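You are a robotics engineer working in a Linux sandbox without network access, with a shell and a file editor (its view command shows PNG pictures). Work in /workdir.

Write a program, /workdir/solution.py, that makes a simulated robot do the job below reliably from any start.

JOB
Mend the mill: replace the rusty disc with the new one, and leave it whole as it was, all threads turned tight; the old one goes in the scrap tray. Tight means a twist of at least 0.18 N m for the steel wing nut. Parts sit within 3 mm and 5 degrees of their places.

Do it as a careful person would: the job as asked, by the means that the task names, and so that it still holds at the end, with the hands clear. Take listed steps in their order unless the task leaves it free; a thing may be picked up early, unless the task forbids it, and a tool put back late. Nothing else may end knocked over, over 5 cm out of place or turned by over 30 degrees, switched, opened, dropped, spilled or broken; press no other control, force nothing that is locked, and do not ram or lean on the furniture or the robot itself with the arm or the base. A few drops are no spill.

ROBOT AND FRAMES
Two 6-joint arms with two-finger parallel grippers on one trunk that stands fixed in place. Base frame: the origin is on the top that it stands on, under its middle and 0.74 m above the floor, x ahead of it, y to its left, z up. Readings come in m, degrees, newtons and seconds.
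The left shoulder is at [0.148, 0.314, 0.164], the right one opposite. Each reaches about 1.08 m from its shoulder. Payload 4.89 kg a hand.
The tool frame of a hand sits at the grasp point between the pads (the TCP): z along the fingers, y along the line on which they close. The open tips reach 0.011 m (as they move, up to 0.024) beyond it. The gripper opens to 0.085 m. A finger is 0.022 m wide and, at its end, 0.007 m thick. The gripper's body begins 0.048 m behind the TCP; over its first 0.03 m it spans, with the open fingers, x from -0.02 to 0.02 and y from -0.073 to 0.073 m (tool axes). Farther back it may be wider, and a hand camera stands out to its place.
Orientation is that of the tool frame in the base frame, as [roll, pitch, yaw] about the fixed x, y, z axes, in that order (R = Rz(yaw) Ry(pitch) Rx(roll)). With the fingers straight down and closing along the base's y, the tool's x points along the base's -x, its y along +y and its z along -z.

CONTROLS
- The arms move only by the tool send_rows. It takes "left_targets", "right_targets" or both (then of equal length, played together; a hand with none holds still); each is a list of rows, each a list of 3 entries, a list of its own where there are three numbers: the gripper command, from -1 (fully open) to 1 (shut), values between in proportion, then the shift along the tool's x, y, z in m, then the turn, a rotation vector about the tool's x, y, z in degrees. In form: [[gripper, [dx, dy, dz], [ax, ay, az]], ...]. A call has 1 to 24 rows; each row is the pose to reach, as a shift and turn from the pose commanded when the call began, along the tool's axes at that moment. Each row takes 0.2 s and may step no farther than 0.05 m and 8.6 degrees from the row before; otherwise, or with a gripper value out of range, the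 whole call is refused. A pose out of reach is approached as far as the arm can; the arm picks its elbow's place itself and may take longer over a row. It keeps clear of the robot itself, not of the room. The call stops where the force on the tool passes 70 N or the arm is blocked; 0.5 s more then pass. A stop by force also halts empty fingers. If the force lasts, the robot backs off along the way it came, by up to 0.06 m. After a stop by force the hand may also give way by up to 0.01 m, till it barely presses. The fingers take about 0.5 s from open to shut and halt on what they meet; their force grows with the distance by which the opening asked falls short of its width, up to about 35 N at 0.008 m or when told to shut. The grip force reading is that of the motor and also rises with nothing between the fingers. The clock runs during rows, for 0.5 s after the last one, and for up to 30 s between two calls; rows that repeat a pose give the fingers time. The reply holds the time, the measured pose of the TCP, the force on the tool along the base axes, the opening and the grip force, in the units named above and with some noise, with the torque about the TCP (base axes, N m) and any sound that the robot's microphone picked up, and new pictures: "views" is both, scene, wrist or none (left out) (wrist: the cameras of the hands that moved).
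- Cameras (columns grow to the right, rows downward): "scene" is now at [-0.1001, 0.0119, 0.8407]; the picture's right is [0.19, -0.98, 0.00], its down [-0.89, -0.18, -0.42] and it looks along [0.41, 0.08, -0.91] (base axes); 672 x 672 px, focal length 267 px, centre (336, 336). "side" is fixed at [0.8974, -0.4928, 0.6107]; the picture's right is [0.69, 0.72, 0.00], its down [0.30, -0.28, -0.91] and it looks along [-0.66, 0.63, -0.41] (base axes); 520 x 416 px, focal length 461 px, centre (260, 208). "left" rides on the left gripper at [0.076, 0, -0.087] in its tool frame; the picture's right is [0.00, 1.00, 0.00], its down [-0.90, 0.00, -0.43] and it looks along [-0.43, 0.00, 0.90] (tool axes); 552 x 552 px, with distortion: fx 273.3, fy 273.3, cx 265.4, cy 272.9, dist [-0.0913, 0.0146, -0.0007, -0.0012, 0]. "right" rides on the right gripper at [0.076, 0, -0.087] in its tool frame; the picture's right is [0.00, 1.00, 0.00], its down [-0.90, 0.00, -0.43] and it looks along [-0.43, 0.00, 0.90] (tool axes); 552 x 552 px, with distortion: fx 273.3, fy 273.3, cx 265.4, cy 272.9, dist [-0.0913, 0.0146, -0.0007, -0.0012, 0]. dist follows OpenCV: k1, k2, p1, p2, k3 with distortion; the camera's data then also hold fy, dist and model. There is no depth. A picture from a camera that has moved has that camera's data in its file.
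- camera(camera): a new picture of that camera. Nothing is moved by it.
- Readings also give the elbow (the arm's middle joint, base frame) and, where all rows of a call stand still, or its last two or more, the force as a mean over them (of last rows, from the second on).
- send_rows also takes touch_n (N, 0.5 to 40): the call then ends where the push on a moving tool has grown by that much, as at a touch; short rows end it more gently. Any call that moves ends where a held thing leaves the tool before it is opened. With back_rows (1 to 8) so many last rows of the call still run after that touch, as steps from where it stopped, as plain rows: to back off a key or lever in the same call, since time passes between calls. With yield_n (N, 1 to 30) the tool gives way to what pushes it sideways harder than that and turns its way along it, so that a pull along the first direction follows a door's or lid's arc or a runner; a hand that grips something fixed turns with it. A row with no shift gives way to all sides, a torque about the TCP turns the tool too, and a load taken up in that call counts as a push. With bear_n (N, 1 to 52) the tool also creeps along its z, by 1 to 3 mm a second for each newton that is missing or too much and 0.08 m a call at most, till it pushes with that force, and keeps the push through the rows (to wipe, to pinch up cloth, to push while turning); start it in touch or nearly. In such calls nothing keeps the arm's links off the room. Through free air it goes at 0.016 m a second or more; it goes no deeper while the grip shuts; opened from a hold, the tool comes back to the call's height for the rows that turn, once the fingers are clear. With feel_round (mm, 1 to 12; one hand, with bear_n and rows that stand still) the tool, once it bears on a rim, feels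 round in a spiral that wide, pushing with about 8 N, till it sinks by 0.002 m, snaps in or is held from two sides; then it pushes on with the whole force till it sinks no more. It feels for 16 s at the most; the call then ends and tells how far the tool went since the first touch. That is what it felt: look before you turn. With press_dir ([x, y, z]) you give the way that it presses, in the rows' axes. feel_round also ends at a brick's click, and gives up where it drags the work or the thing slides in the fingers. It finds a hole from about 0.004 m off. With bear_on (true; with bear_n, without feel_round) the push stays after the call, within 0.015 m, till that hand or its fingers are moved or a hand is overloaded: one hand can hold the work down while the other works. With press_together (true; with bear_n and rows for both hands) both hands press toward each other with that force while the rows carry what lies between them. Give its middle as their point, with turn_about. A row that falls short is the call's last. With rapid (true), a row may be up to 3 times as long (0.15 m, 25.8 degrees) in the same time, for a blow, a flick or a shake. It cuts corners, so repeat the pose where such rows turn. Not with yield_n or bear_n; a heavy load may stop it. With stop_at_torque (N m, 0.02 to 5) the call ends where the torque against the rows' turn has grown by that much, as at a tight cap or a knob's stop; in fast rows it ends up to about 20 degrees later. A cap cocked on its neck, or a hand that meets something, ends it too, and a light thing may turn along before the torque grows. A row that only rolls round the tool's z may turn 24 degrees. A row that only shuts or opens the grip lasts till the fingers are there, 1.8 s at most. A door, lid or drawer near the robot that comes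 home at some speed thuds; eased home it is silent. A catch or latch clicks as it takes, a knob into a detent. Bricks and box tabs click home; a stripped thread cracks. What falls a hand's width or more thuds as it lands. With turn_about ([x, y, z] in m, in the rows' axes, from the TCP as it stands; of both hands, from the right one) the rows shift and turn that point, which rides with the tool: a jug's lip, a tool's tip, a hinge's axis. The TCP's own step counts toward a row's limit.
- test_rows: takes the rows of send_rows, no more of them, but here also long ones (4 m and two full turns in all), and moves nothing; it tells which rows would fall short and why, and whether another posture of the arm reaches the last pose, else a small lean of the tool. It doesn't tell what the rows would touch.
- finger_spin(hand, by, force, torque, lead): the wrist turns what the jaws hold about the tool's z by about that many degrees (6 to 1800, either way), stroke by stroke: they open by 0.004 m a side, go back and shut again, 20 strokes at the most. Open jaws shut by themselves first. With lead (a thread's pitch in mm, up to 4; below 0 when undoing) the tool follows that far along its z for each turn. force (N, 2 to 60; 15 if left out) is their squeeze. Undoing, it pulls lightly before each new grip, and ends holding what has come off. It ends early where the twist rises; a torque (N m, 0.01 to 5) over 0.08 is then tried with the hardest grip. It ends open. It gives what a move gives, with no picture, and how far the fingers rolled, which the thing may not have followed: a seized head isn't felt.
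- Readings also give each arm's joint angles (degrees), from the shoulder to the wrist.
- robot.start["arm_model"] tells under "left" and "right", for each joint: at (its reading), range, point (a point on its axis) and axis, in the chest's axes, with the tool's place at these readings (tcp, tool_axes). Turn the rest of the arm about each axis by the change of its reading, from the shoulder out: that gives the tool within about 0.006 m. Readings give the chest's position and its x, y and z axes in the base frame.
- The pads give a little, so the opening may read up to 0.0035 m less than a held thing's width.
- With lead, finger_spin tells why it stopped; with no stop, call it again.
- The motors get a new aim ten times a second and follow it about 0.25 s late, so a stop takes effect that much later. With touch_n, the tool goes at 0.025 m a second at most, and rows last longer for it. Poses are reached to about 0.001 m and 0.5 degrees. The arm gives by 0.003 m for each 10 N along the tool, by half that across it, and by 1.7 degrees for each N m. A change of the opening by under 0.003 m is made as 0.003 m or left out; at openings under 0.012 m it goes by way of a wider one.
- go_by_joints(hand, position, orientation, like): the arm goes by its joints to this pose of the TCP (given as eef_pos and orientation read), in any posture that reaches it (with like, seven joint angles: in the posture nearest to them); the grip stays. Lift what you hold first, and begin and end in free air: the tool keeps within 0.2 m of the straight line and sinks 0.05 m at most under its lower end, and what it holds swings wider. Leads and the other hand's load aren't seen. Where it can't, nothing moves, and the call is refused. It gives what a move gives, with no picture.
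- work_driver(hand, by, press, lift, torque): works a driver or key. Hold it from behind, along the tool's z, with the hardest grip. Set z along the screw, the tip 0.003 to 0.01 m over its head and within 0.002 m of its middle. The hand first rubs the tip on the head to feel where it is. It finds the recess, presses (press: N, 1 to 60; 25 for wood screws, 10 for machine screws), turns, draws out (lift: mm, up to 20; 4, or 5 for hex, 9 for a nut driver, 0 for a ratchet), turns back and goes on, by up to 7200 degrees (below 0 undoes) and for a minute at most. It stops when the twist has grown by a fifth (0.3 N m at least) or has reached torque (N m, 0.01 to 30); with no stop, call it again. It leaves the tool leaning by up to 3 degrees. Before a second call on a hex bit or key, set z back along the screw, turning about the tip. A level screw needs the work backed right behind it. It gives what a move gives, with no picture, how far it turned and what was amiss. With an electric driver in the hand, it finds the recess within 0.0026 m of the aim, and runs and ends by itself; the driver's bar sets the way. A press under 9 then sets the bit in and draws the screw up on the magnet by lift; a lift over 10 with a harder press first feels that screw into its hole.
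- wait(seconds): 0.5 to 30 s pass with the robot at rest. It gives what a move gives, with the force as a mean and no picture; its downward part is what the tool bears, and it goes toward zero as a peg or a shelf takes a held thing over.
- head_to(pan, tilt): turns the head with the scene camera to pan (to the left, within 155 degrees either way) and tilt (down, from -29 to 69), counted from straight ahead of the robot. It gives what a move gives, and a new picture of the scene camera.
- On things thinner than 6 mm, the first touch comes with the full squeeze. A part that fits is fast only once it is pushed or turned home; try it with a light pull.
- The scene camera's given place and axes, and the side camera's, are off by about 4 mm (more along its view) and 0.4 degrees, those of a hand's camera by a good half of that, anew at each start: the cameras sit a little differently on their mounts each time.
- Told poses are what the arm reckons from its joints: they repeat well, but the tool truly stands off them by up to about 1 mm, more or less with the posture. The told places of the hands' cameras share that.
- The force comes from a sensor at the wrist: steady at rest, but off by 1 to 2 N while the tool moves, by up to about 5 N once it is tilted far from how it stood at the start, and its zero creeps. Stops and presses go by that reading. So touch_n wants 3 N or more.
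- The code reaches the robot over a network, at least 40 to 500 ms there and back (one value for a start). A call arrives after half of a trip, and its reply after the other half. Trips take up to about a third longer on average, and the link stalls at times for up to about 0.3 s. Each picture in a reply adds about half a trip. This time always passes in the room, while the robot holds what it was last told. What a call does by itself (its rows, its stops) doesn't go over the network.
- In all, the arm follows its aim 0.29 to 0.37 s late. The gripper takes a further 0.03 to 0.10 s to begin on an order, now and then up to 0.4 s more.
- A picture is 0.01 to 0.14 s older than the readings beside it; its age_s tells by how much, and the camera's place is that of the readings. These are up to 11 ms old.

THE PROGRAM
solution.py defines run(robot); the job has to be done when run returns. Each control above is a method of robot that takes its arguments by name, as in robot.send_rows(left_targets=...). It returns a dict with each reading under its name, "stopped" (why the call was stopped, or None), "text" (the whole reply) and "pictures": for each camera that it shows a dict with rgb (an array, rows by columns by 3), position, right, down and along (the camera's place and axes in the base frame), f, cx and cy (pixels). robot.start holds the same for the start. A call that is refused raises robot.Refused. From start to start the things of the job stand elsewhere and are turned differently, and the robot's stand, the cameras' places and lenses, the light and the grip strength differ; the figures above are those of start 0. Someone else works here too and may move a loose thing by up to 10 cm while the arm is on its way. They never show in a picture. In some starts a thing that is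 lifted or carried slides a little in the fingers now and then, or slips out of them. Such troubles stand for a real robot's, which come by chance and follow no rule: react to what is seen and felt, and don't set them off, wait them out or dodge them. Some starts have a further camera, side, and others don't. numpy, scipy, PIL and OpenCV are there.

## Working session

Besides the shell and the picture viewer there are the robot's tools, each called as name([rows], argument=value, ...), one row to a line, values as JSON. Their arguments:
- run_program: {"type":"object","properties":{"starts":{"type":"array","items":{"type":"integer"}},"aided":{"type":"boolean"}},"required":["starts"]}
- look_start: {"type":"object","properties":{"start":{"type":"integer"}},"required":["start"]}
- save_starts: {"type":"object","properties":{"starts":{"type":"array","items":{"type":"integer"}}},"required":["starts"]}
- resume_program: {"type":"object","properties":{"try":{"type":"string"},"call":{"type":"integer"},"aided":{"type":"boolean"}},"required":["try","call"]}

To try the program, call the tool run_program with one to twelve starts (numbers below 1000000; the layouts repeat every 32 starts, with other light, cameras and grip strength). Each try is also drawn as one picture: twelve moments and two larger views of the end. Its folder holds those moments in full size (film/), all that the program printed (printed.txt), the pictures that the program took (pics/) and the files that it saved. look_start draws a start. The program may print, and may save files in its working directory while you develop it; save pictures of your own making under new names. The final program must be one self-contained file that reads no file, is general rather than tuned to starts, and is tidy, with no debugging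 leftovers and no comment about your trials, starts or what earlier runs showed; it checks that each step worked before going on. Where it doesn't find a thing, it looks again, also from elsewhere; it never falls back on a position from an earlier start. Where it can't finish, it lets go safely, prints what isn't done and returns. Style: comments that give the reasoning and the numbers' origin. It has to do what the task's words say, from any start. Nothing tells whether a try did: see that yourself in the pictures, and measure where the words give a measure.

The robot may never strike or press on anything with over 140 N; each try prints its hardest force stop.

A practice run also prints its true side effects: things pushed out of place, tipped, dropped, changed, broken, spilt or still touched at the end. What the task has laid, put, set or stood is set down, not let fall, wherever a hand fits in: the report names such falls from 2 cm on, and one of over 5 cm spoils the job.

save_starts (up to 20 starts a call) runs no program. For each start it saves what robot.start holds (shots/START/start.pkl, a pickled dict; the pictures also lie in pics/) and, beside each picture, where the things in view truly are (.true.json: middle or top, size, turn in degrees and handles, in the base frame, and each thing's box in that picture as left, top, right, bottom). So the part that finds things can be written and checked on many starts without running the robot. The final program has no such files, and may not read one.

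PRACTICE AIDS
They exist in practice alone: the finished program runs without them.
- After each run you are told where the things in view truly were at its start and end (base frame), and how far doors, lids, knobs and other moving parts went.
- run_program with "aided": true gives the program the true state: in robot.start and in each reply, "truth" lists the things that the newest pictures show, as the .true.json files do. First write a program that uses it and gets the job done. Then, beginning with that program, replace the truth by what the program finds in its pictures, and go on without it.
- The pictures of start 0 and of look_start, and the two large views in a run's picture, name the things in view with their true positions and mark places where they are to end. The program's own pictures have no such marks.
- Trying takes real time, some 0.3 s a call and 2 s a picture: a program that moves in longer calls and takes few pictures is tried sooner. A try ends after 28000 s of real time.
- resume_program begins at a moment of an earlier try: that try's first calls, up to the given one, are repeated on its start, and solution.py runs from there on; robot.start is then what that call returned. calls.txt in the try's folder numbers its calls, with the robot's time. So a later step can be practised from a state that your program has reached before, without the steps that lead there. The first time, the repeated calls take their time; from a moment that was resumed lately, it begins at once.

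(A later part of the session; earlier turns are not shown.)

```bash
cd /workdir; sed -n 301,600p src/7_job.py
```

```text
        return off, raised(off, 0.06) if kind is DISC else backed(off)

    def choose_hold(self, name, kind, side, out, options, without):
        """Of some tilts, leans and depths, choose the side hold for a part: deep and steep if can be."""
        def way(tilt, lean, depth):
            tool = self.on_mill(side, out, lean) @ side_hold(tilt, kind.pad_height, depth)
            off, clear = self.way_off(kind, tool)
            return [backed(tool), tool, off, (off + clear) / 2, clear, off]
        tilt, lean, depth = self.hand.best(list(options), way, lambda tilt, lean, depth: 1e-4 * abs(lean) + 3e-4 * tilt - 0.4 * depth,
                                           f"handle the {name}", width=[kind.opening] * 2 + [kind.gauge] * 4, without=without)
        self.holds[name], self.seats[name] = side_hold(tilt, kind.pad_height, depth), self.on_mill(side, out, lean)

    # ---- off the mill and on again

    def take_off(self, name, kind, landing, out=0):
        """Draw a part off its stud or shaft, where it sits so far out from its seat, and set it down."""
        hand, hold = self.hand, self.holds[name]
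        self.take(name, kind, pose(out * self.outward) @ self.seats[name], hold, kind.opening, kind.gauge)
        # The fingers have centred on it, which tells its seat better than the pictures did.
        self.seats[name] = pose(-out * self.outward) @ hand.aim @ inverse(hold)
        start, (off, clear) = hand.aim, self.way_off(kind, self.seats[name] @ hold)
        if hand.line(off, 3 * MM, touch_n=14) or hand.line(clear, 5 * MM, touch_n=10):
            if norm(hand.aim[:3, 3] - start[:3, 3]) < norm(off[:3, 3] - start[:3, 3]) - 2 * MM:
                self.let_go(kind.opening)
            raise Trouble(f"the {name} doesn't come free")
        self.link.forget(name)
        self.set_down(*landing)

    def put_on(self, name, kind, sag=0):
        """Fetch a part and push it onto its stud or shaft, as far as its seat."""
        hand, hold = self.hand, self.holds[name]
        self.pick_up(name, kind, self.ready(name, kind), hold, kind.opening, kind.gauge)
        hand.move((0.03 - LIFT) * Z)
        home = raised(self.seats[name] @ hold, sag)
        off, clear = self.way_off(kind, home)

        def short():
            return (hand.pose[:3, 3] - home[:3, 3]) @ self.outward > 0.0035
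        hand.travel(clear)
        try:
            if hand.line(off, 5 * MM, touch_n=6):
                raise Trouble(f"the {name} met something on its way in")
            kind.record(self.link, name, self.seats[name])
            hand.line(pose(-0.004 * self.outward) @ home, 1.5 * MM, touch_n=6)
            if short():
                hand.send([hand.aim] * 3, bear_n=8, feel_round=4, press_dir=(-self.outward @ hand.aim[:3, :3]).tolist())
            if short():
                raise Trouble(f"the {name} doesn't go on")
            self.let_go(kind.opening)
        finally:
            if hand.load is not None:                  # whatever went wrong, it leaves the way it came
                hand.move(self.outward * max((off[:3, 3] - hand.aim[:3, 3]) @ self.outward, 0), 3 * MM)
                hand.line(clear)

    # ---- the nuts

    def pawl(self, side, way, lean, out, points):
        """Tool poses for points of the strokes; way is 1 to undo, and the nut is so far out."""
        tool = side_hold(90, WING_HEIGHT, tip_reach(0) - tip_reach(PAWL_WIDTH))
        return [self.on_mill(side, place, lean) @ shift(up * MM, -way * (across * MM + PAWL_WIDTH / 2), 0) @ tool
                for (across, up, _), place in zip(points, np.broadcast_to(out, len(points)))]

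    def enter_pawl(self, name, way, out, wings):
        """Lower the fingers beside wings that stand at that angle.

        Gives the lean about the stud that keeps the loop best clear, and the stroke that is next.
        """
        side = NUTS[name]

        def poses(lean):
            loop = [p for place in (0, THREAD) for p in self.pawl(side, way, lean, place, STROKES[0] + STROKES[1])]
            return loop + [backed(loop[-1], 0.06)]
        lean, = self.hand.best([(lean,) for lean in range(-30, 31, 5)], poses, lambda lean: 1e-4 * abs(lean),
                               f"turn the {name}", width=PAWL_WIDTH, without=[name])
        stroke = int((way * (wings - lean) + 30) % 180 > 100)
        self.reach(self.pawl(side, way, lean, out, STROKES[stroke])[FIRST_FREE[stroke]], PAWL_WIDTH, name, 0.03)
        return lean, stroke

    def unscrew(self, name, out, wings):
        """Turn a nut off its thread and leave its wings standing as the side hold needs them."""
        hand, side = self.hand, NUTS[name]
        lean, stroke = self.enter_pawl(name, 1, out, wings)
        points = STROKES[stroke][FIRST_FREE[stroke]:] + STROKES[1 - stroke]
        if hand.send(self.pawl(side, 1, lean, out, points), touch_n=35):
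            hand.line(backed(hand.aim))
            raise Trouble(f"the {name} doesn't turn")
        loop = STROKES[stroke] + STROKES[1 - stroke]
        places = np.arange(min(out, THREAD - 0.001) + 0.0005, THREAD + 0.0001, 0.0005)
        rows = [p for place in places for p in self.pawl(side, 1, lean, place, loop)]
        # The last loop leaves the wings just short of the pinch, which so turns the nut on, not back.
        angles = [angle + 180 * (stroke and index >= len(STROKES[1])) for index, (_, _, angle) in enumerate(loop)]
        end = angles[0] + (self.lean_of(name) - lean - 10 - angles[0]) % 180
        points = [point for point, angle in zip(loop, angles) if angle <= end]
        points.append([np.interp(end, angles, values) for values in zip(*loop)])
        hand.send(rows + self.pawl(side, 1, lean, THREAD, points))
        hand.line(backed(hand.aim))

    def remove_nut(self, name):
        """Take a nut off, if it is on its stud, and stand it on the bench."""
        seen = self.eyes.on_axis(name, NUT, self.on_mill(NUTS[name], 0), 0.013)
        if seen is not None:
            landing = self.first_landing(name, NUT, self.holds[name], NUT.opening, self.edge_goals(name, NUT))
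            self.unscrew(name, max(seen[0] - 0.002, 0), seen[1])       # spare turns do no harm
            self.take_off(name, NUT, landing, max(seen[0] - THREAD, 0))

    def undo_nut(self, name):
        self.remove_nut(name)
        self.ready(name, NUT)

    def run_down(self, name, wings, done):
        """Turn a nut on, with so many strokes done, until it is felt to seat.

        Gives the wings' angle and the strokes done by then. 24 run it down its thread. Each also
        draws it inwards, in case it hangs short of the thread's beginning.
        """
        hand, side = self.hand, NUTS[name]
        lean, stroke = self.enter_pawl(name, -1, max(THREAD * (1 - done / 24), 0), wings)
        points = np.array(STROKES[stroke][FIRST_FREE[stroke]:])
        for count in range(done, 44):
            outs = THREAD * (1 - count / 24) - 0.0025 * (points[:, 2] - points[0, 2]) / 90
            rows = self.pawl(side, -1, lean, np.maximum(outs, 0), points)
            if hand.send(rows, touch_n=10):
                way, angles = finely(rows, points[:, 2])
                wings = lean - angles[np.argmin(norm(way - hand.pose[:3, 3]))] + 5     # the finger has given a little
                hand.line(backed(pose(hand.pose[:3, 3], hand.aim[:3, :3])))
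                return wings, count + 1
            stroke = 1 - stroke
            points = np.array(STROKES[stroke])
        hand.line(backed(hand.aim))
        raise Trouble(f"the {name} doesn't catch its thread")

    def press_wing(self, nut, edge, way, rest):
        """Creep on along a way until the nut is tight; False if the way ends first.

        The twist is the force at the wrist times its lever, which is taken to end at the fingers'
        pushing edge (given in the tool frame), the least that it can be. The arm gives by some
        millimetres meanwhile, so it is steered back onto the way.
        """
        hand, torque = self.hand, 0.0
        for _ in range(40):
            at = int(np.argmin(norm(way - hand.pose[:3, 3])))
            if at >= len(way) - 4:
                return False
            step = (unit(way[at + 4] - way[at]) * np.interp(torque, (0, TIGHT), (2.5 * MM, 0.8 * MM))
                    + 0.8 * (way[at] - hand.pose[:3, 3]))
            force = (hand.force(pose(step) @ hand.aim) - rest) @ nut[:3, :3]
            torque = np.cross(carry(inverse(nut) @ hand.pose, edge), force)[2]
            if torque > TIGHT or norm(force) > 50:
                break
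        return torque > TIGHT

    def poke(self, name, wings):
        """Push on a wing that stands at about that angle. Gives its new angle, or None once the nut is tight."""
        hand, side = self.hand, NUTS[name]

        def poses(lean, _, edge, points):
            return [self.on_mill(side, 0, lean) @ shift(up * MM, (across - edge) * MM, 0) @ side_hold(90, WING_HEIGHT, 0)
                    for across, up, _ in points]

        def amiss(lean, best, *_):
            return abs((lean - wings - best + 90) % 180 - 90)
        hand.grip(0)
        lean, _, edge, points = how = hand.best(
            [(lean, *poke) for lean in range(-40, 41, 5) for poke in POKES if amiss(lean, *poke) < 45],
            lambda *how: [backed(poses(*how)[0], 0.03), *poses(*how)[:4], poses(*how)[-1]],
            lambda *how: 5e-6 * amiss(*how) ** 2 + 1e-4 * abs(how[0]), f"tighten the {name}", width=0, without=[name, "studs"])
        rows = poses(*how)
        self.reach(rows[0], 0, name, 0.03)
        rest, (way, angles) = hand.force(hand.aim), finely(rows, [angle for _, _, angle in points])
        tight = (hand.send(rows[1:], touch_n=5)
                 and self.press_wing(self.on_mill(side, 0), (0, -edge * MM, tip_reach(0)), way, rest))
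        at = int(np.argmin(norm(way - hand.pose[:3, 3])))
        hand.line(pose(way[max(at - 6, 0)], hand.aim[:3, :3]))
        hand.line(backed(hand.aim))
        return None if tight else lean - angles[at]

    def tighten(self, name):
        wings, strokes = self.lean_of(name), 0
        for _ in range(4):
            wings, strokes = self.run_down(name, wings, strokes)
            wings = self.poke(name, wings)
            if wings is None and strokes > 18:
                return NUT.record(self.link, name, self.on_mill(NUTS[name], 0))
            if wings is None:
                break
        raise Trouble(f"the {name} jams on its way down")

    def fit_nut(self, name):
        self.remove_nut(name)                          # a try that failed may have left it half on
        # It was pinched while it hung askew on the stud's tip, too low by its play.
        self.put_on(name, NUT, sag=0.0015)
        self.tighten(name)
        seen = self.eyes.on_axis(name, NUT, self.on_mill(NUTS[name], 0), 0.013)
        if seen is not None and seen[0] > 0.0025:
            raise Trouble(f"the {name} is tight, but not down on the yoke")

    # ---- the yoke and the discs

    def slide_yoke(self, goal):
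        """Slide the yoke along its studs by a sleeve, between the bar and the disc."""
        hand = self.hand

        def tool(side, tilt, lean, slide):
            return self.on_mill(side, slide, lean) @ side_hold(tilt, -0.024, 0.011)

        def poses(*grasp):
            return [backed(tool(*grasp, self.slide)), tool(*grasp, self.slide), tool(*grasp, goal), backed(tool(*grasp, goal))]
        # Pushed off its middle it may wedge like a drawer; then the other sleeve is tried.
        grasp = hand.best(list(product((-1, 1), (75, 85), (-15, 0, 15))), poses,
                          lambda side, tilt, lean: 2e-4 * abs(lean) - 1e-4 * tilt + 0.01 * (side == self.last_sleeve),
                          "slide the yoke", width=0.03, without=["yoke", "studs"])
        self.reach(tool(*grasp, self.slide), 0.03, "yoke")
        self.clasp("yoke", 0.0155)
        start = hand.pose[:3, 3]
        stopped = hand.move(self.outward * ((goal or -0.008) - self.slide), 3 * MM, touch_n=16)
        self.slide += (hand.pose[:3, 3] - start) @ self.outward
        there = abs(self.slide - goal) < 0.0025 if goal else stopped and self.slide < 0.003
        self.slide, self.last_sleeve = (goal, 0) if there else (max(self.slide, 0), grasp[0])
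        self.link.record("yoke", YOKE, self.on_mill(0, self.slide), yoke_solids(self.eyes.mill, self.slide))
        self.let_go(0.03)
        if not there:
            raise Trouble("the yoke sticks on its studs")

    def remove_disc(self, name, goals):
        """Draw a disc off the shaft and set it down, at one of some goals if can be. False if it isn't on."""
        seen = self.eyes.on_axis(name, DISC, self.on_mill(0, DISC_HOME), 0.03)
        if seen is not None:
            landing = self.first_landing(name, DISC, self.holds[name], DISC.opening, goals())
            self.take_off(name, DISC, landing, seen[0] if seen[0] > 0.0025 else 0)
            self.seats["new disc"] = self.seats[name]
        return seen is not None

    def scrap_disc(self):
        def tray():
            return [(self.eyes.find("tray", TRAY) @ shift(z=TRAY_FLOOR), 0)]
        laid = self.remove_disc("rusty disc", lambda: [(goal @ spin, cost) for goal, cost in tray() for spin in DISC.turns])
        for _ in range(5):
            goals = tray()
            # One that has only fallen in is lifted and laid in properly.
            if self.eyes.in_tray(carry(self.eyes.find("rusty disc", DISC), DISC.shape.middle)) and laid:
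                return
            self.transfer("rusty disc", DISC, goals)
            laid = True
        raise Trouble("the rusty disc doesn't get into the tray")

    def fit_disc(self):
        self.remove_disc("new disc", lambda: self.edge_goals("new disc", DISC))
        self.put_on("new disc", DISC)

    # ---- all of it

    def steps(self):
        return [("find the mill, the new disc and the tray", self.prepare),
                ("stand the new disc ready", lambda: self.ready("new disc", DISC)),
                *((f"take off the {name}", partial(self.undo_nut, name)) for name in NUTS),
                ("draw the yoke back", partial(self.slide_yoke, YOKE_OUT)),
                ("lay the rusty disc in the tray", self.scrap_disc),
                ("put the new disc on the shaft", self.fit_disc),
                ("push the yoke home", partial(self.slide_yoke, 0)),
                *((f"screw the {name} on tight", partial(self.fit_nut, name)) for name in NUTS)]

    def persist(self, step):
        """Tells whether a step got done within a few tries. Each begins by looking how things stand.

        A slip is no fault of the way that was chosen, so it counts for little.
        """
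        failures = 0
        while failures < 6:
            self.link.doubt = 0.003 * int(failures)
            try:
                self.free_hand()
                step()
                return True
            except Trouble as trouble:
                print(f"Trouble: {trouble}.")
                failures += 0.25 if isinstance(trouble, Slip) else 1
        return False

    def stand_clear(self):
        """Leave the hand empty and above everything."""
        hand = self.hand
        if hand is None:
            return
        with suppress(Trouble):
            self.free_hand()
        with suppress(Trouble):
            if hand.load is not None:                  # no landing was found: lower it onto what is below
                hand.move(-hand.pose[2, 3] * Z, 0.004, touch_n=5)
                self.let_go(hand.width + 0.012)
            self.eyes.look(carry(self.eyes.mill, (0, 0, 0)), 0.35)


def run(robot):
    job = Job(robot)
    steps = job.steps()
    while steps and job.persist(steps[0][1]):
        del steps[0]
    job.stand_clear()
    print("Not done: " + "; ".join(what for what, _ in steps) + "." if steps else "The mill is mended.")
```

```bash
cd /workdir; cat src/6_eyes.py; cat x_test.py; cat /tmp/tt.py; cat build.sh
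```

```text
# ---------------------------------------------------------------- looking
# Only the hands' cameras are used: the others may be blocked, and can't come near enough.

CELL = 0.005                  # the bench is mapped in squares of this size
TALL = 0.28                   # the leaflet is the tallest thing on it, with 0.265


def disk(size):
    return cv2.getStructuringElement(cv2.MORPH_ELLIPSE, (2 * round(size / CELL / 2) + 1,) * 2)


class Eyes:
    def __init__(self, link):
        self.link = link
        self.hand = self.mill = self.bench = None
        self.views = []                                # those of the survey

    def shoot(self, hand):
        picture = self.link.call("camera", camera=hand.name)["pictures"][hand.name]
        robot = np.vstack([post_balls(), *(h.arm.balls(h.joints, h.width) for h in self.link.hands.values())])
        return View(hand, picture, robot, self.link.shapes)

    def glance(self, hand, point):
        """Look towards a point from high up, in a room not known yet: the shoulder doesn't turn."""
        now = hand.joints
        postures = np.array(list(product([now[0]], [np.clip(now[1], -8, 4)], range(45, 96, 10), range(0, 181, 15),
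                                         range(30, 151, 15), range(-165, 166, 15))), float)
        cameras = hand.arm.tools(postures) @ CAMERA
        place, sight = cameras[:, :3, 3], (cameras @ turn(X, 11))[:, :3, 2]
        cost = (2 * norm(unit(point - place) - sight) + 2 * abs(place[:, 2] - 0.62)
                + norm((place - point)[:, :2]) + 0.2 * norm((postures - now) * SWEEP))
        room = hand.room()
        for goal in postures[np.argsort(cost)[:300]]:
            if (room(between(now, goal, 0.03)) > min(0.03, room(now)[0] - 0.003)).all():
                with suppress(NoRoom):
                    hand.travel(hand.arm.tools(goal)[0])
                    break
        self.views.append(self.shoot(hand))

    def look(self, point, distance, others=(), without=()):
        """A view of a point, with a clear line of sight and unlike some other views.

        The point is put 10 degrees above the picture's middle, as the fingers fill the bottom.
        """
        hand = self.hand
        cameras = np.array([pose(point) @ turn(Z, side) @ turn(Y, 180 + slant) @ turn(Z, roll) @ shift(z=-distance) @ turn(X, -10)
                            for slant, side in [(0, 0), *product((20, 38, 55), range(0, 360, 45))]
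                            for roll in range(0, 360, 30)])
        cameras = cameras[(cameras @ inverse(CAMERA))[:, 2, 3] > 0.08]     # above parts not found yet
        tools, parts = cameras @ inverse(CAMERA), np.linspace(0.15, 1, 18)
        sights = point + (cameras[:, None, :3, 3] - point) * parts[:, None]
        solids = post_solids() + hand.other.solids + self.link.solids(without=("room", *without))
        clear = (np.min([solid(sights) for solid in solids], 0) / (parts * distance)).min(1)
        cost = (0.1 * np.maximum(0.2 - clear, 0) + 0.006 * (1 + cameras[:, 2, 2]) + 0.002 * self.link.random.random(len(tools))
                + 0.004 * np.nan_to_num(norm((hand.arm.solve(tools) - hand.joints) * SWEEP)))
        for view in others:
            cost += 0.01 * np.maximum(1 - norm(twist(inverse(view.told) @ cameras)) / 120, 0)
            cost += 0.01 * np.maximum(1 - norm(cameras[:, :3, 2] - view.told[:3, 2]) / 0.6, 0)
        best, = hand.best([(index,) for index in range(len(tools))], lambda index: [tools[index]],
                          lambda index: cost[index], "look", width=max(hand.width, hand.opening), enough=0.03, least=0.012)
        hand.travel(tools[best])
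        return self.shoot(hand)

    def look_round(self, point, distance, count, without=()):
        """So many views of a point, or fewer where the hand can't get to them."""
        views = []
        for _ in range(count):
            with suppress(NoRoom):
                views.append(self.look(point, distance, views, without))
        return views

    # ---- the first survey

    def from_shoulders(self, points):
        return np.min([norm((points - hand.arm.shoulder)[..., :2]) for hand in self.link.hands.values()], 0)

    def survey(self):
        """Find the mill and map its bench; choose the working hand and park the other one."""
        link = self.link
        # Until it has been seen, all that is low counts as taken, but for the shoulders' own room.
        link.things["clutter"] = [lambda points: np.maximum(points[..., 2] - 0.3, 0.32 - self.from_shoulders(points))]
        for ahead, aside in ((0.12, 0.08), (0.25, 0.25), (0.1, -0.2), (0.45, 0)):
            for hand in link.hands.values():
                self.glance(hand, np.array([ahead, np.sign(hand.arm.shoulder[1]) * aside, 0]))
            quality, mill = self.spot_mill()
            if quality > SURE:
                break
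        else:
            raise Trouble("the mill wasn't found")
        self.set_mill(mill, aimed(carry(mill, (-SHAFT_HEIGHT, 0, MILL_INSET)), Z, mill[:3, 2]))

        # The arm on the emptier half of the bench does the work.
        crowd = self.map_bench()
        side = 1 if crowd[:, :crowd.shape[1] // 2].sum() > crowd[:, crowd.shape[1] // 2:].sum() else -1
        self.hand = max(link.hands.values(), key=lambda hand: side * hand.arm.shoulder @ self.bench[:3, 1])
        link.things["room"] = bench_solids(self.bench, side)
        self.park(self.hand.other)

        self.views.append(self.look(carry(self.bench, (-0.15, side * 0.17, 0)), 0.45))
        close = self.look_round(carry(mill, (0, 0, -0.03)), 0.22, 4, without=("mill", "yoke", "rusty disc"))
        if len(close) < 3:
            raise NoRoom("the mill can't be seen from near")
        self.views += close
        mill = self.measure_mill(close)
        self.set_mill(mill, aimed(carry(mill, (-SHAFT_HEIGHT, 0, MILL_INSET)), Z, mill[:3, 2]))
        moves = np.arange(-0.06, 0.06, MM)[:, None] * mill[:3, 2]
        self.bench = pose(moves[match(self.views[-5:], BENCH, self.bench, moves=moves).argmax()]) @ self.bench
        link.things["room"] = bench_solids(self.bench, side)
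        link.over_bench = box(self.bench, (-BENCH_DEPTH, -BENCH_HALF, -1), (0, BENCH_HALF, 2))
        self.map_bench()

    def spot_mill(self):
        """Match and pose of the mill in far views: first its hopper's rim, then the way it faces."""
        tiles = [shift(x, y, SHAFT_HEIGHT + HOPPER_TOP * MM) for x in np.arange(-0.4, 0.7, 0.08) for y in np.arange(-0.6, 0.61, 0.08)
                 if self.from_shoulders(np.array([x, y, 0])) > 0.15]
        whole = list(self.link.shapes)
        return max((best_fit(self.views, WHOLE_MILL, [mill_pose(*rim[:2, 3], heading) @ shift(z=HOPPER_BACK * MM)
                                                      for heading in range(0, 360, 4)], 0.008, 0.002, whole)
                    for _, rim in search(self.views, HOPPER_RIM, tiles, 0.04, 0.004)[:3]), key=lambda entry: entry[0])

    def measure_mill(self, views):
        """The mill's pose to a millimetre, and with it the way the camera really sits on the hand.

        A camera that is 5 mm off lets outlines catch on the wrong edges, hence the several starts.
        """
        hand, own, tries = views[0].hand, list(self.link.shapes), []
        for offset in (0 * Z, *np.eye(3), *-np.eye(3)):
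            mill, hand.mount_error = self.mill, pose(0.005 * offset)
            for reaches in ((12, 10, 8, 6, 4, 3), (8, 6, 4, 3, 2), (4, 3, 2, 2, 2)):
                _, mill = search(views, WHOLE_MILL, [mill @ turn(X, yaw) for yaw in range(-8, 9, 2)], 0.016, 0.002, own)[0]
                mill = fit(views, WHOLE_MILL, mill, own, WITH_MOUNT, reaches)
            tries.append((match(views, WHOLE_MILL, mill, own)[0], mill, hand.mount_error))
            if tries[-1][0] > 0.56:
                break
        quality, mill, hand.mount_error = max(tries, key=lambda entry: entry[0])
        if quality < 0.4:
            raise Trouble("the mill wasn't made out from near")
        return mill

    def set_mill(self, mill, bench):
        self.mill, self.bench = mill, bench
        self.link.record("mill", BARE_MILL, mill, mill_solids(mill))
        self.link.record("yoke", YOKE, mill, yoke_solids(mill, 0))
        self.link.things["studs"] = stud_solids(mill)
        DISC.record(self.link, "rusty disc", mill @ shift(z=DISC_HOME))

    def cells(self):
        xs, ys = np.arange(CELL / 2 - BENCH_DEPTH, 0, CELL), np.arange(CELL / 2 - BENCH_HALF, BENCH_HALF, CELL)
        return carry(self.bench, block(xs, ys, [0])).reshape(len(xs), len(ys), 3)

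    def map_bench(self):
        """Take what is wider than a loose part and wasn't seen to be bare for a tall obstacle.

        Bench and tray have far more red than blue, even in shadow; paper and steel have under
        half of that. Returns where something other than the yellow bench was seen.
        """
        cells = self.cells()
        seen, low, bare = np.zeros((3, *cells.shape[:2]), bool)
        for view in self.views:
            shown = view.shows(cells.reshape(-1, 3), margin=0.008).reshape(seen.shape)
            if shown.mean() > 0.05:
                logs = sample(view.logs, view.project(cells))
                tints = logs[..., :2] - logs[..., 2:]
                warm = tints > (0.62, 0.45) * np.percentile(tints[shown], 70, axis=0)
                seen, low, bare = seen | shown, low | shown & warm[..., 0], bare | shown & warm[..., 1]
        # What mill, post and shoulders hide is their own room.
        under_mill = capsule(*carry(self.mill, [(-SHAFT_HEIGHT, 0, z) for z in (-0.3, 0.03)]), 0.1)
        unknown = (under_mill(cells) > 0) & (norm(cells) > 0.12) & (self.from_shoulders(cells) > 0.3)
        taken = ~low & (seen | unknown) & (self.from_shoulders(cells) > 0.16)
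        # Closing fills in where the bench shows through the open ends of the leaflet's tent.
        taken = cv2.morphologyEx(np.uint8(taken), cv2.MORPH_OPEN, disk(0.11), borderValue=0)
        taken = cv2.morphologyEx(taken, cv2.MORPH_CLOSE, disk(0.12))
        apart = np.float32(ndimage.distance_transform_edt(1 - taken) * CELL - 0.025 if taken.any() else taken + 1)
        back, corner = inverse(self.bench), np.array([-BENCH_HALF, -BENCH_DEPTH])

        def clutter(points):
            flat = carry(back, points)[..., 1::-1] - corner
            inside = np.clip(flat, 0, (2 * BENCH_HALF, BENCH_DEPTH))
            return outside(sample(apart, inside / CELL) + norm(flat - inside), points[..., 2] - TALL)
        self.link.things["clutter"] = [clutter]
        return seen & ~bare

    def park(self, hand, towards=None):
        """Stand an arm upright, its shoulder's housing turned that way or else to the front edge."""
        towards = self.bench[:3, 0] if towards is None else unit(towards)
        postures = [([swing, lean, 30, 120, 125, 90],) for swing in range(-90, 121, 15) for lean in (0, -15)]
        posture, = hand.best(postures, hand.arm.tools,
                             lambda joints: 1e-5 * abs(joints[1]) - 0.01 * hand.arm.chain(joints)[1][0] @ towards,
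                             f"park the {hand.name} arm", width=hand.width)
        hand.travel(hand.arm.tools(posture)[0])

    # ---- loose things

    def in_tray(self, point):
        return "tray" in self.link.shapes and (abs(carry(inverse(self.link.frame("tray")), point)[:2]) < TRAY_SIZE / 2).all()

    def floor(self, kind, point):
        """The height at which a thing rests there: on the bench, in the tray or, for a nut, on a disc."""
        discs = [frame for shape, frame in self.link.shapes.values()
                 if kind is NUT and shape is DISC.shape and upright(frame) and norm((frame[:3, 3] - point)[:2]) < 0.036]
        return discs[0][2, 3] + DISC_THICK if discs else TRAY_FLOOR * (kind is not TRAY and self.in_tray(point))

    def credit(self, views, name, kind, frame):
        """The proof of a thing, less what speaks against it.

        Bolts, prints and the tray's corners can look like a nut, but round a real one over nine
        tenths of the ground are plain, and it is clearly greyer than that ground.
        """
        if kind is not TRAY and self.link.elbow_room(carry(frame, kind.shape.middle), [name, "clutter"]) < 0:
            return 0
        if kind is not NUT and red(views, frame) == (name == "new disc"):
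            return 0
        plain, greyer = setting(views, kind.shape, frame, [name])
        return (proof(views, kind.shape, frame, [name]) + 0.8 * (plain - (0.93 if kind is NUT else 0.85))
                + 0.7 * min(greyer - 0.3, 0) * (kind is NUT))

    def resting(self, views, name, kind, point, reach):
        """Credit and frame of a thing that rests within reach of a point, or leans on another there."""
        ground = pose((*point[:2], self.floor(kind, point)))
        _, frame = best_fit(views, kind.shape, [ground @ rest for rest in kind.rests], reach, reach / 12, [name])
        credit = self.credit(views, name, kind, frame)
        if len(views) > 1 and credit < kind.proven:
            frame = fit(views, kind.shape, frame, [name], LEANING, (8, 6, 4, 3, 2, 2))
            credit = self.credit(views, name, kind, frame) - 0.05       # with more freedom, more fits by chance
        return credit, frame

    def spot(self, view, name, kind):
        """The best guess at a thing in one view: tried where the bench shows edges that nothing known explains."""
        cells, size = self.cells()[1:-1, 1:-1] + 0.01 * Z, round(2 * kind.radius / CELL)
        shown = view.shows(cells.reshape(-1, 3), [name], margin=0.004).reshape(cells.shape[:2])
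        edges = cv2.blur(np.float32(view.grain[..., 0] > 0.7), (3, 3))
        busy = sample(edges, view.project(cells)) * shown * (self.link.things["clutter"][0](cells) > -0.015)
        busy = ndimage.gaussian_filter(busy, size / 3, mode="constant")
        peaks = (busy == ndimage.maximum_filter(busy, size)) & (busy > 0.02)
        return max((self.resting([view], name, kind, point, 0.008 + kind.radius / 2)
                    for point in cells[peaks][np.argsort(-busy[peaks])[:8]]), key=lambda entry: entry[0], default=(0, None))

    def tour(self, near):
        """Views of the bench, at first round a point and then farther afield, each place twice."""
        places = sorted(carry(self.bench, block((-0.13, -0.38), (-0.32, -0.11, 0.11, 0.32), [0])), key=lambda p: norm(p - near))
        seen = [[] for _ in range(len(places) + 1)]
        for index in (0, 0, 0, *range(1, len(seen)), 0, *range(1, len(seen))):
            with suppress(NoRoom):
                seen[index].append(self.look([near, *places][index], 0.38 if index else 0.3, seen[index]))
                yield seen[index][-1]

    def find(self, name, kind):
        """Find a loose thing on the bench, put it on record and give its frame.

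        It is looked for where it is on record, or else in the survey's views, and then on a tour.
        """
        distance, near, views = 0.18 + kind.radius, carry(self.mill, (-SHAFT_HEIGHT, 0, 0)), self.views
        if name in self.link.shapes:
            frame = self.link.frame(name)
            near = carry(frame, kind.shape.middle) * (1, 1, 0)
            views = self.look_round(near, distance, 1, [name])
            seen = fit(views, kind.shape, frame, [name]) if views else frame
            # A part that hasn't moved is known better from where the fingers left it.
            if (views and not mounted(frame) and self.credit(views, name, kind, seen) > kind.proven
                    and norm(seen[:3, 3] - frame[:3, 3]) < 2 * MM and (kind is DISC or norm(twist(inverse(frame) @ seen)) < 8)):
                return frame
        for view in chain(views, self.tour(near)):
            quality, frame = self.spot(view, name, kind)
            if quality > 0.1:
                point = carry(frame, kind.shape.middle)
                close = self.look_round(point, distance, 2, [name])
                quality, frame = self.resting(close or [view], name, kind, point, 0.008 + kind.radius / 4)
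                if quality > kind.proven:
                    kind.record(self.link, name, frame)
                    return frame
        raise Trouble(f"the {name} can't be found")

    def on_axis(self, name, kind, home, farthest):
        """How far out from home a part sits on its stud or shaft, and by what angle it is turned.

        None if it isn't on record there, or isn't seen there.
        """
        if name not in self.link.shapes or not mounted(self.link.frame(name)):
            return None
        outs, angles, views = np.arange(-2 * MM, farthest, MM / 2), range(0, kind.period, 10), []
        for count in range(1, 5):
            views.append(self.look(carry(home, kind.shape.middle), 0.16 + kind.radius, views, [name]))
            scores = np.array([match(views, kind.shape, home @ turn(Z, angle), [name], outs[:, None] * home[:3, 2])
                               for angle in angles])
            if count > 1 and scores.max() > SURE:
                angle, out = np.unravel_index(scores.argmax(), scores.shape)
                return max(outs[out], 0), angles[angle]
        return None


def mounted(frame):
    """Whether a part's frame is up on the mill rather than on the bench."""
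    return frame[2, 3] > SHAFT_HEIGHT / 2


def red(views, frame):
    """Whether a disc, or the tray's floor, is red rather than grey or yellow like the bench."""
    points = carry(frame, np.array(ring(28, 9, 0, 16) + ring(10, 42, 0, 16))[:, :3] * MM)
    logs = np.vstack([sample(view.logs, view.project(points)) for view in views])
    return np.median(logs[:, 0] - logs[:, 1]) > 0.36        # rust gives about 0.5, steel 0.1



# development only: drops parts near tight places and gets them back
FORCE=[0]
_drag=Handler.drag
def drag(s,hand,name,kind):
    if FORCE[0]==2 and hand is s.hand: raise NoRoom('forced')
    f=s.link.frame(name);t0=tshow(s.link.latest,(name[-3:],));_drag(s,hand,name,kind)
    log('   DRAG',hand.name,name,short(f),'->',short(s.link.frame(name)),'tilt %.0f'%np.degrees(np.arccos(-hand.aim[2,2])),'#%d'%NCALL[0])
Handler.drag=drag
_choices=Hand.choices
def choices(s,options,way,cost,*a,**k):
    if FORCE[0] and sys._getframe(1).f_code.co_name=='transfer': return iter(())
    return _choices(s,options,way,cost,*a,**k)
Hand.choices=choices
def run(robot):
    job=Job(robot);link=job.link;rng=np.random.default_rng(int(abs(robot.start['right_eef_pos'][0]*1e4+robot.start['left_eef_pos'][1]*1e5)))
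    for step in (job.prepare,lambda:job.ready('new disc',DISC),partial(job.undo_nut,'first nut')):
        if not job.persist(step): return
    hand=job.hand;sg=np.sign(hand.arm.shoulder[1]);res=[]
    for i in range(6):
        name,kind=('first nut',NUT) if i<4 else ('new disc',DISC)
        if link.latest['time_s']>1050: break
        def drop():
            job.pick_up(name,kind,job.ready(name,kind),job.holds[name],kind.opening,kind.gauge);hand.move(.02*Z)
            P=[]
            while len(P)<12:
                p=carry(job.eyes.bench,(-rng.uniform(.13,.33),0,0));p[1]=sg*rng.uniform(.03,.34)
                if kind.radius+.01<link.elbow_room(p)<kind.radius+.06: P.append(p+Z*rng.uniform(.07,.11))
            T=[(pose(p)@turn(Z,a)@side_hold(t,0,.024),k*.01+1e-5*t+.002*rng.random()) for k,p in enumerate(P) for a in range(0,360,45) for t in (0,25,45)]
            tool,_=hand.best(T,lambda t,c:[t],lambda t,c:c,'look',width=.06,least=.012)
            hand.travel(tool);hand.load=None;hand.grip(hand.width+.025);log('    DROPPED at',tool[:3,3]*1e3);hand.grip(hand.opening);job.free_hand()
        def probe():
            f=job.eyes.find(name,kind);FORCE[0]=1+(i in(1,4));link.doubt=.01
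            try: job.transfer(name,kind,[])
            finally: FORCE[0]=0
        try:
            job.free_hand();drop();probe();job.eyes.find(name,kind)
        except Trouble as e: log('TEST',repr(e),'#%d'%NCALL[0],tshow(link.latest));res.append('T')
        ok=False
        for k in range(3):
            link.doubt=.003*k
            try: job.free_hand();job.ready(name,kind);ok=True;break
            except Trouble as e:
                log('FAIL',repr(e),'#%d'%NCALL[0],tshow(link.latest));res.append('f')
                if link.latest['time_s']>1200: break
        res.append('ok' if ok else 'LOST');log('CYCLE',i,ok,link.latest['time_s'])
        if not ok: break
    print(res)
import sys; sys.path.insert(0,'/workdir')
import os; os.chdir('/workdir')
from m import *
n=int(sys.argv[1]);LOOK[0]=False;rng=np.random.default_rng(n)
job,mm=new(n);job.prepare();link=job.link;e=job.eyes
for name,kind,p,att in [('first nut',NUT,(0.05,-0.2),turn(X,180)),('first nut',NUT,(0.053,-0.336),turn(X,117)),('first nut',NUT,(0.087,-0.319),np.eye(4)),('first nut',NUT,(0.125,-0.06),np.eye(4)),('first nut',NUT,(0.2,-0.07),turn(X,117)),
   ('new disc',DISC,(0.05,-0.2),turn(Y,180)),('new disc',DISC,(0.123,0.072),np.eye(4)),('new disc',DISC,(0.17,-0.09),turn(Y,129))]:
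    f=turn(Z,rng.uniform(0,360))@att;old=link.frame(name);kind.record(link,name,pose((*p,0))@inverse(kind.ground(f))@f);LOG.clear();t=time.time()
    try: job.transfer(name,kind,job.edge_goals(name,kind));r='ok'
    except Trouble as x: r='FAIL '+str(x);job.held=job.hand.load=None
    print(name,p,r,link.frame(name)[:3,3],LOG,'cpu %.0f'%(time.time()-t),job.hand.joints[0],flush=True);kind.record(link,name,old)
#!/bin/bash
# build.sh [extra files]: concatenates the modules into solution.py
cd /workdir; cat "$@" > solution.py; python3 -m py_compile solution.py && wc -l solution.py
```

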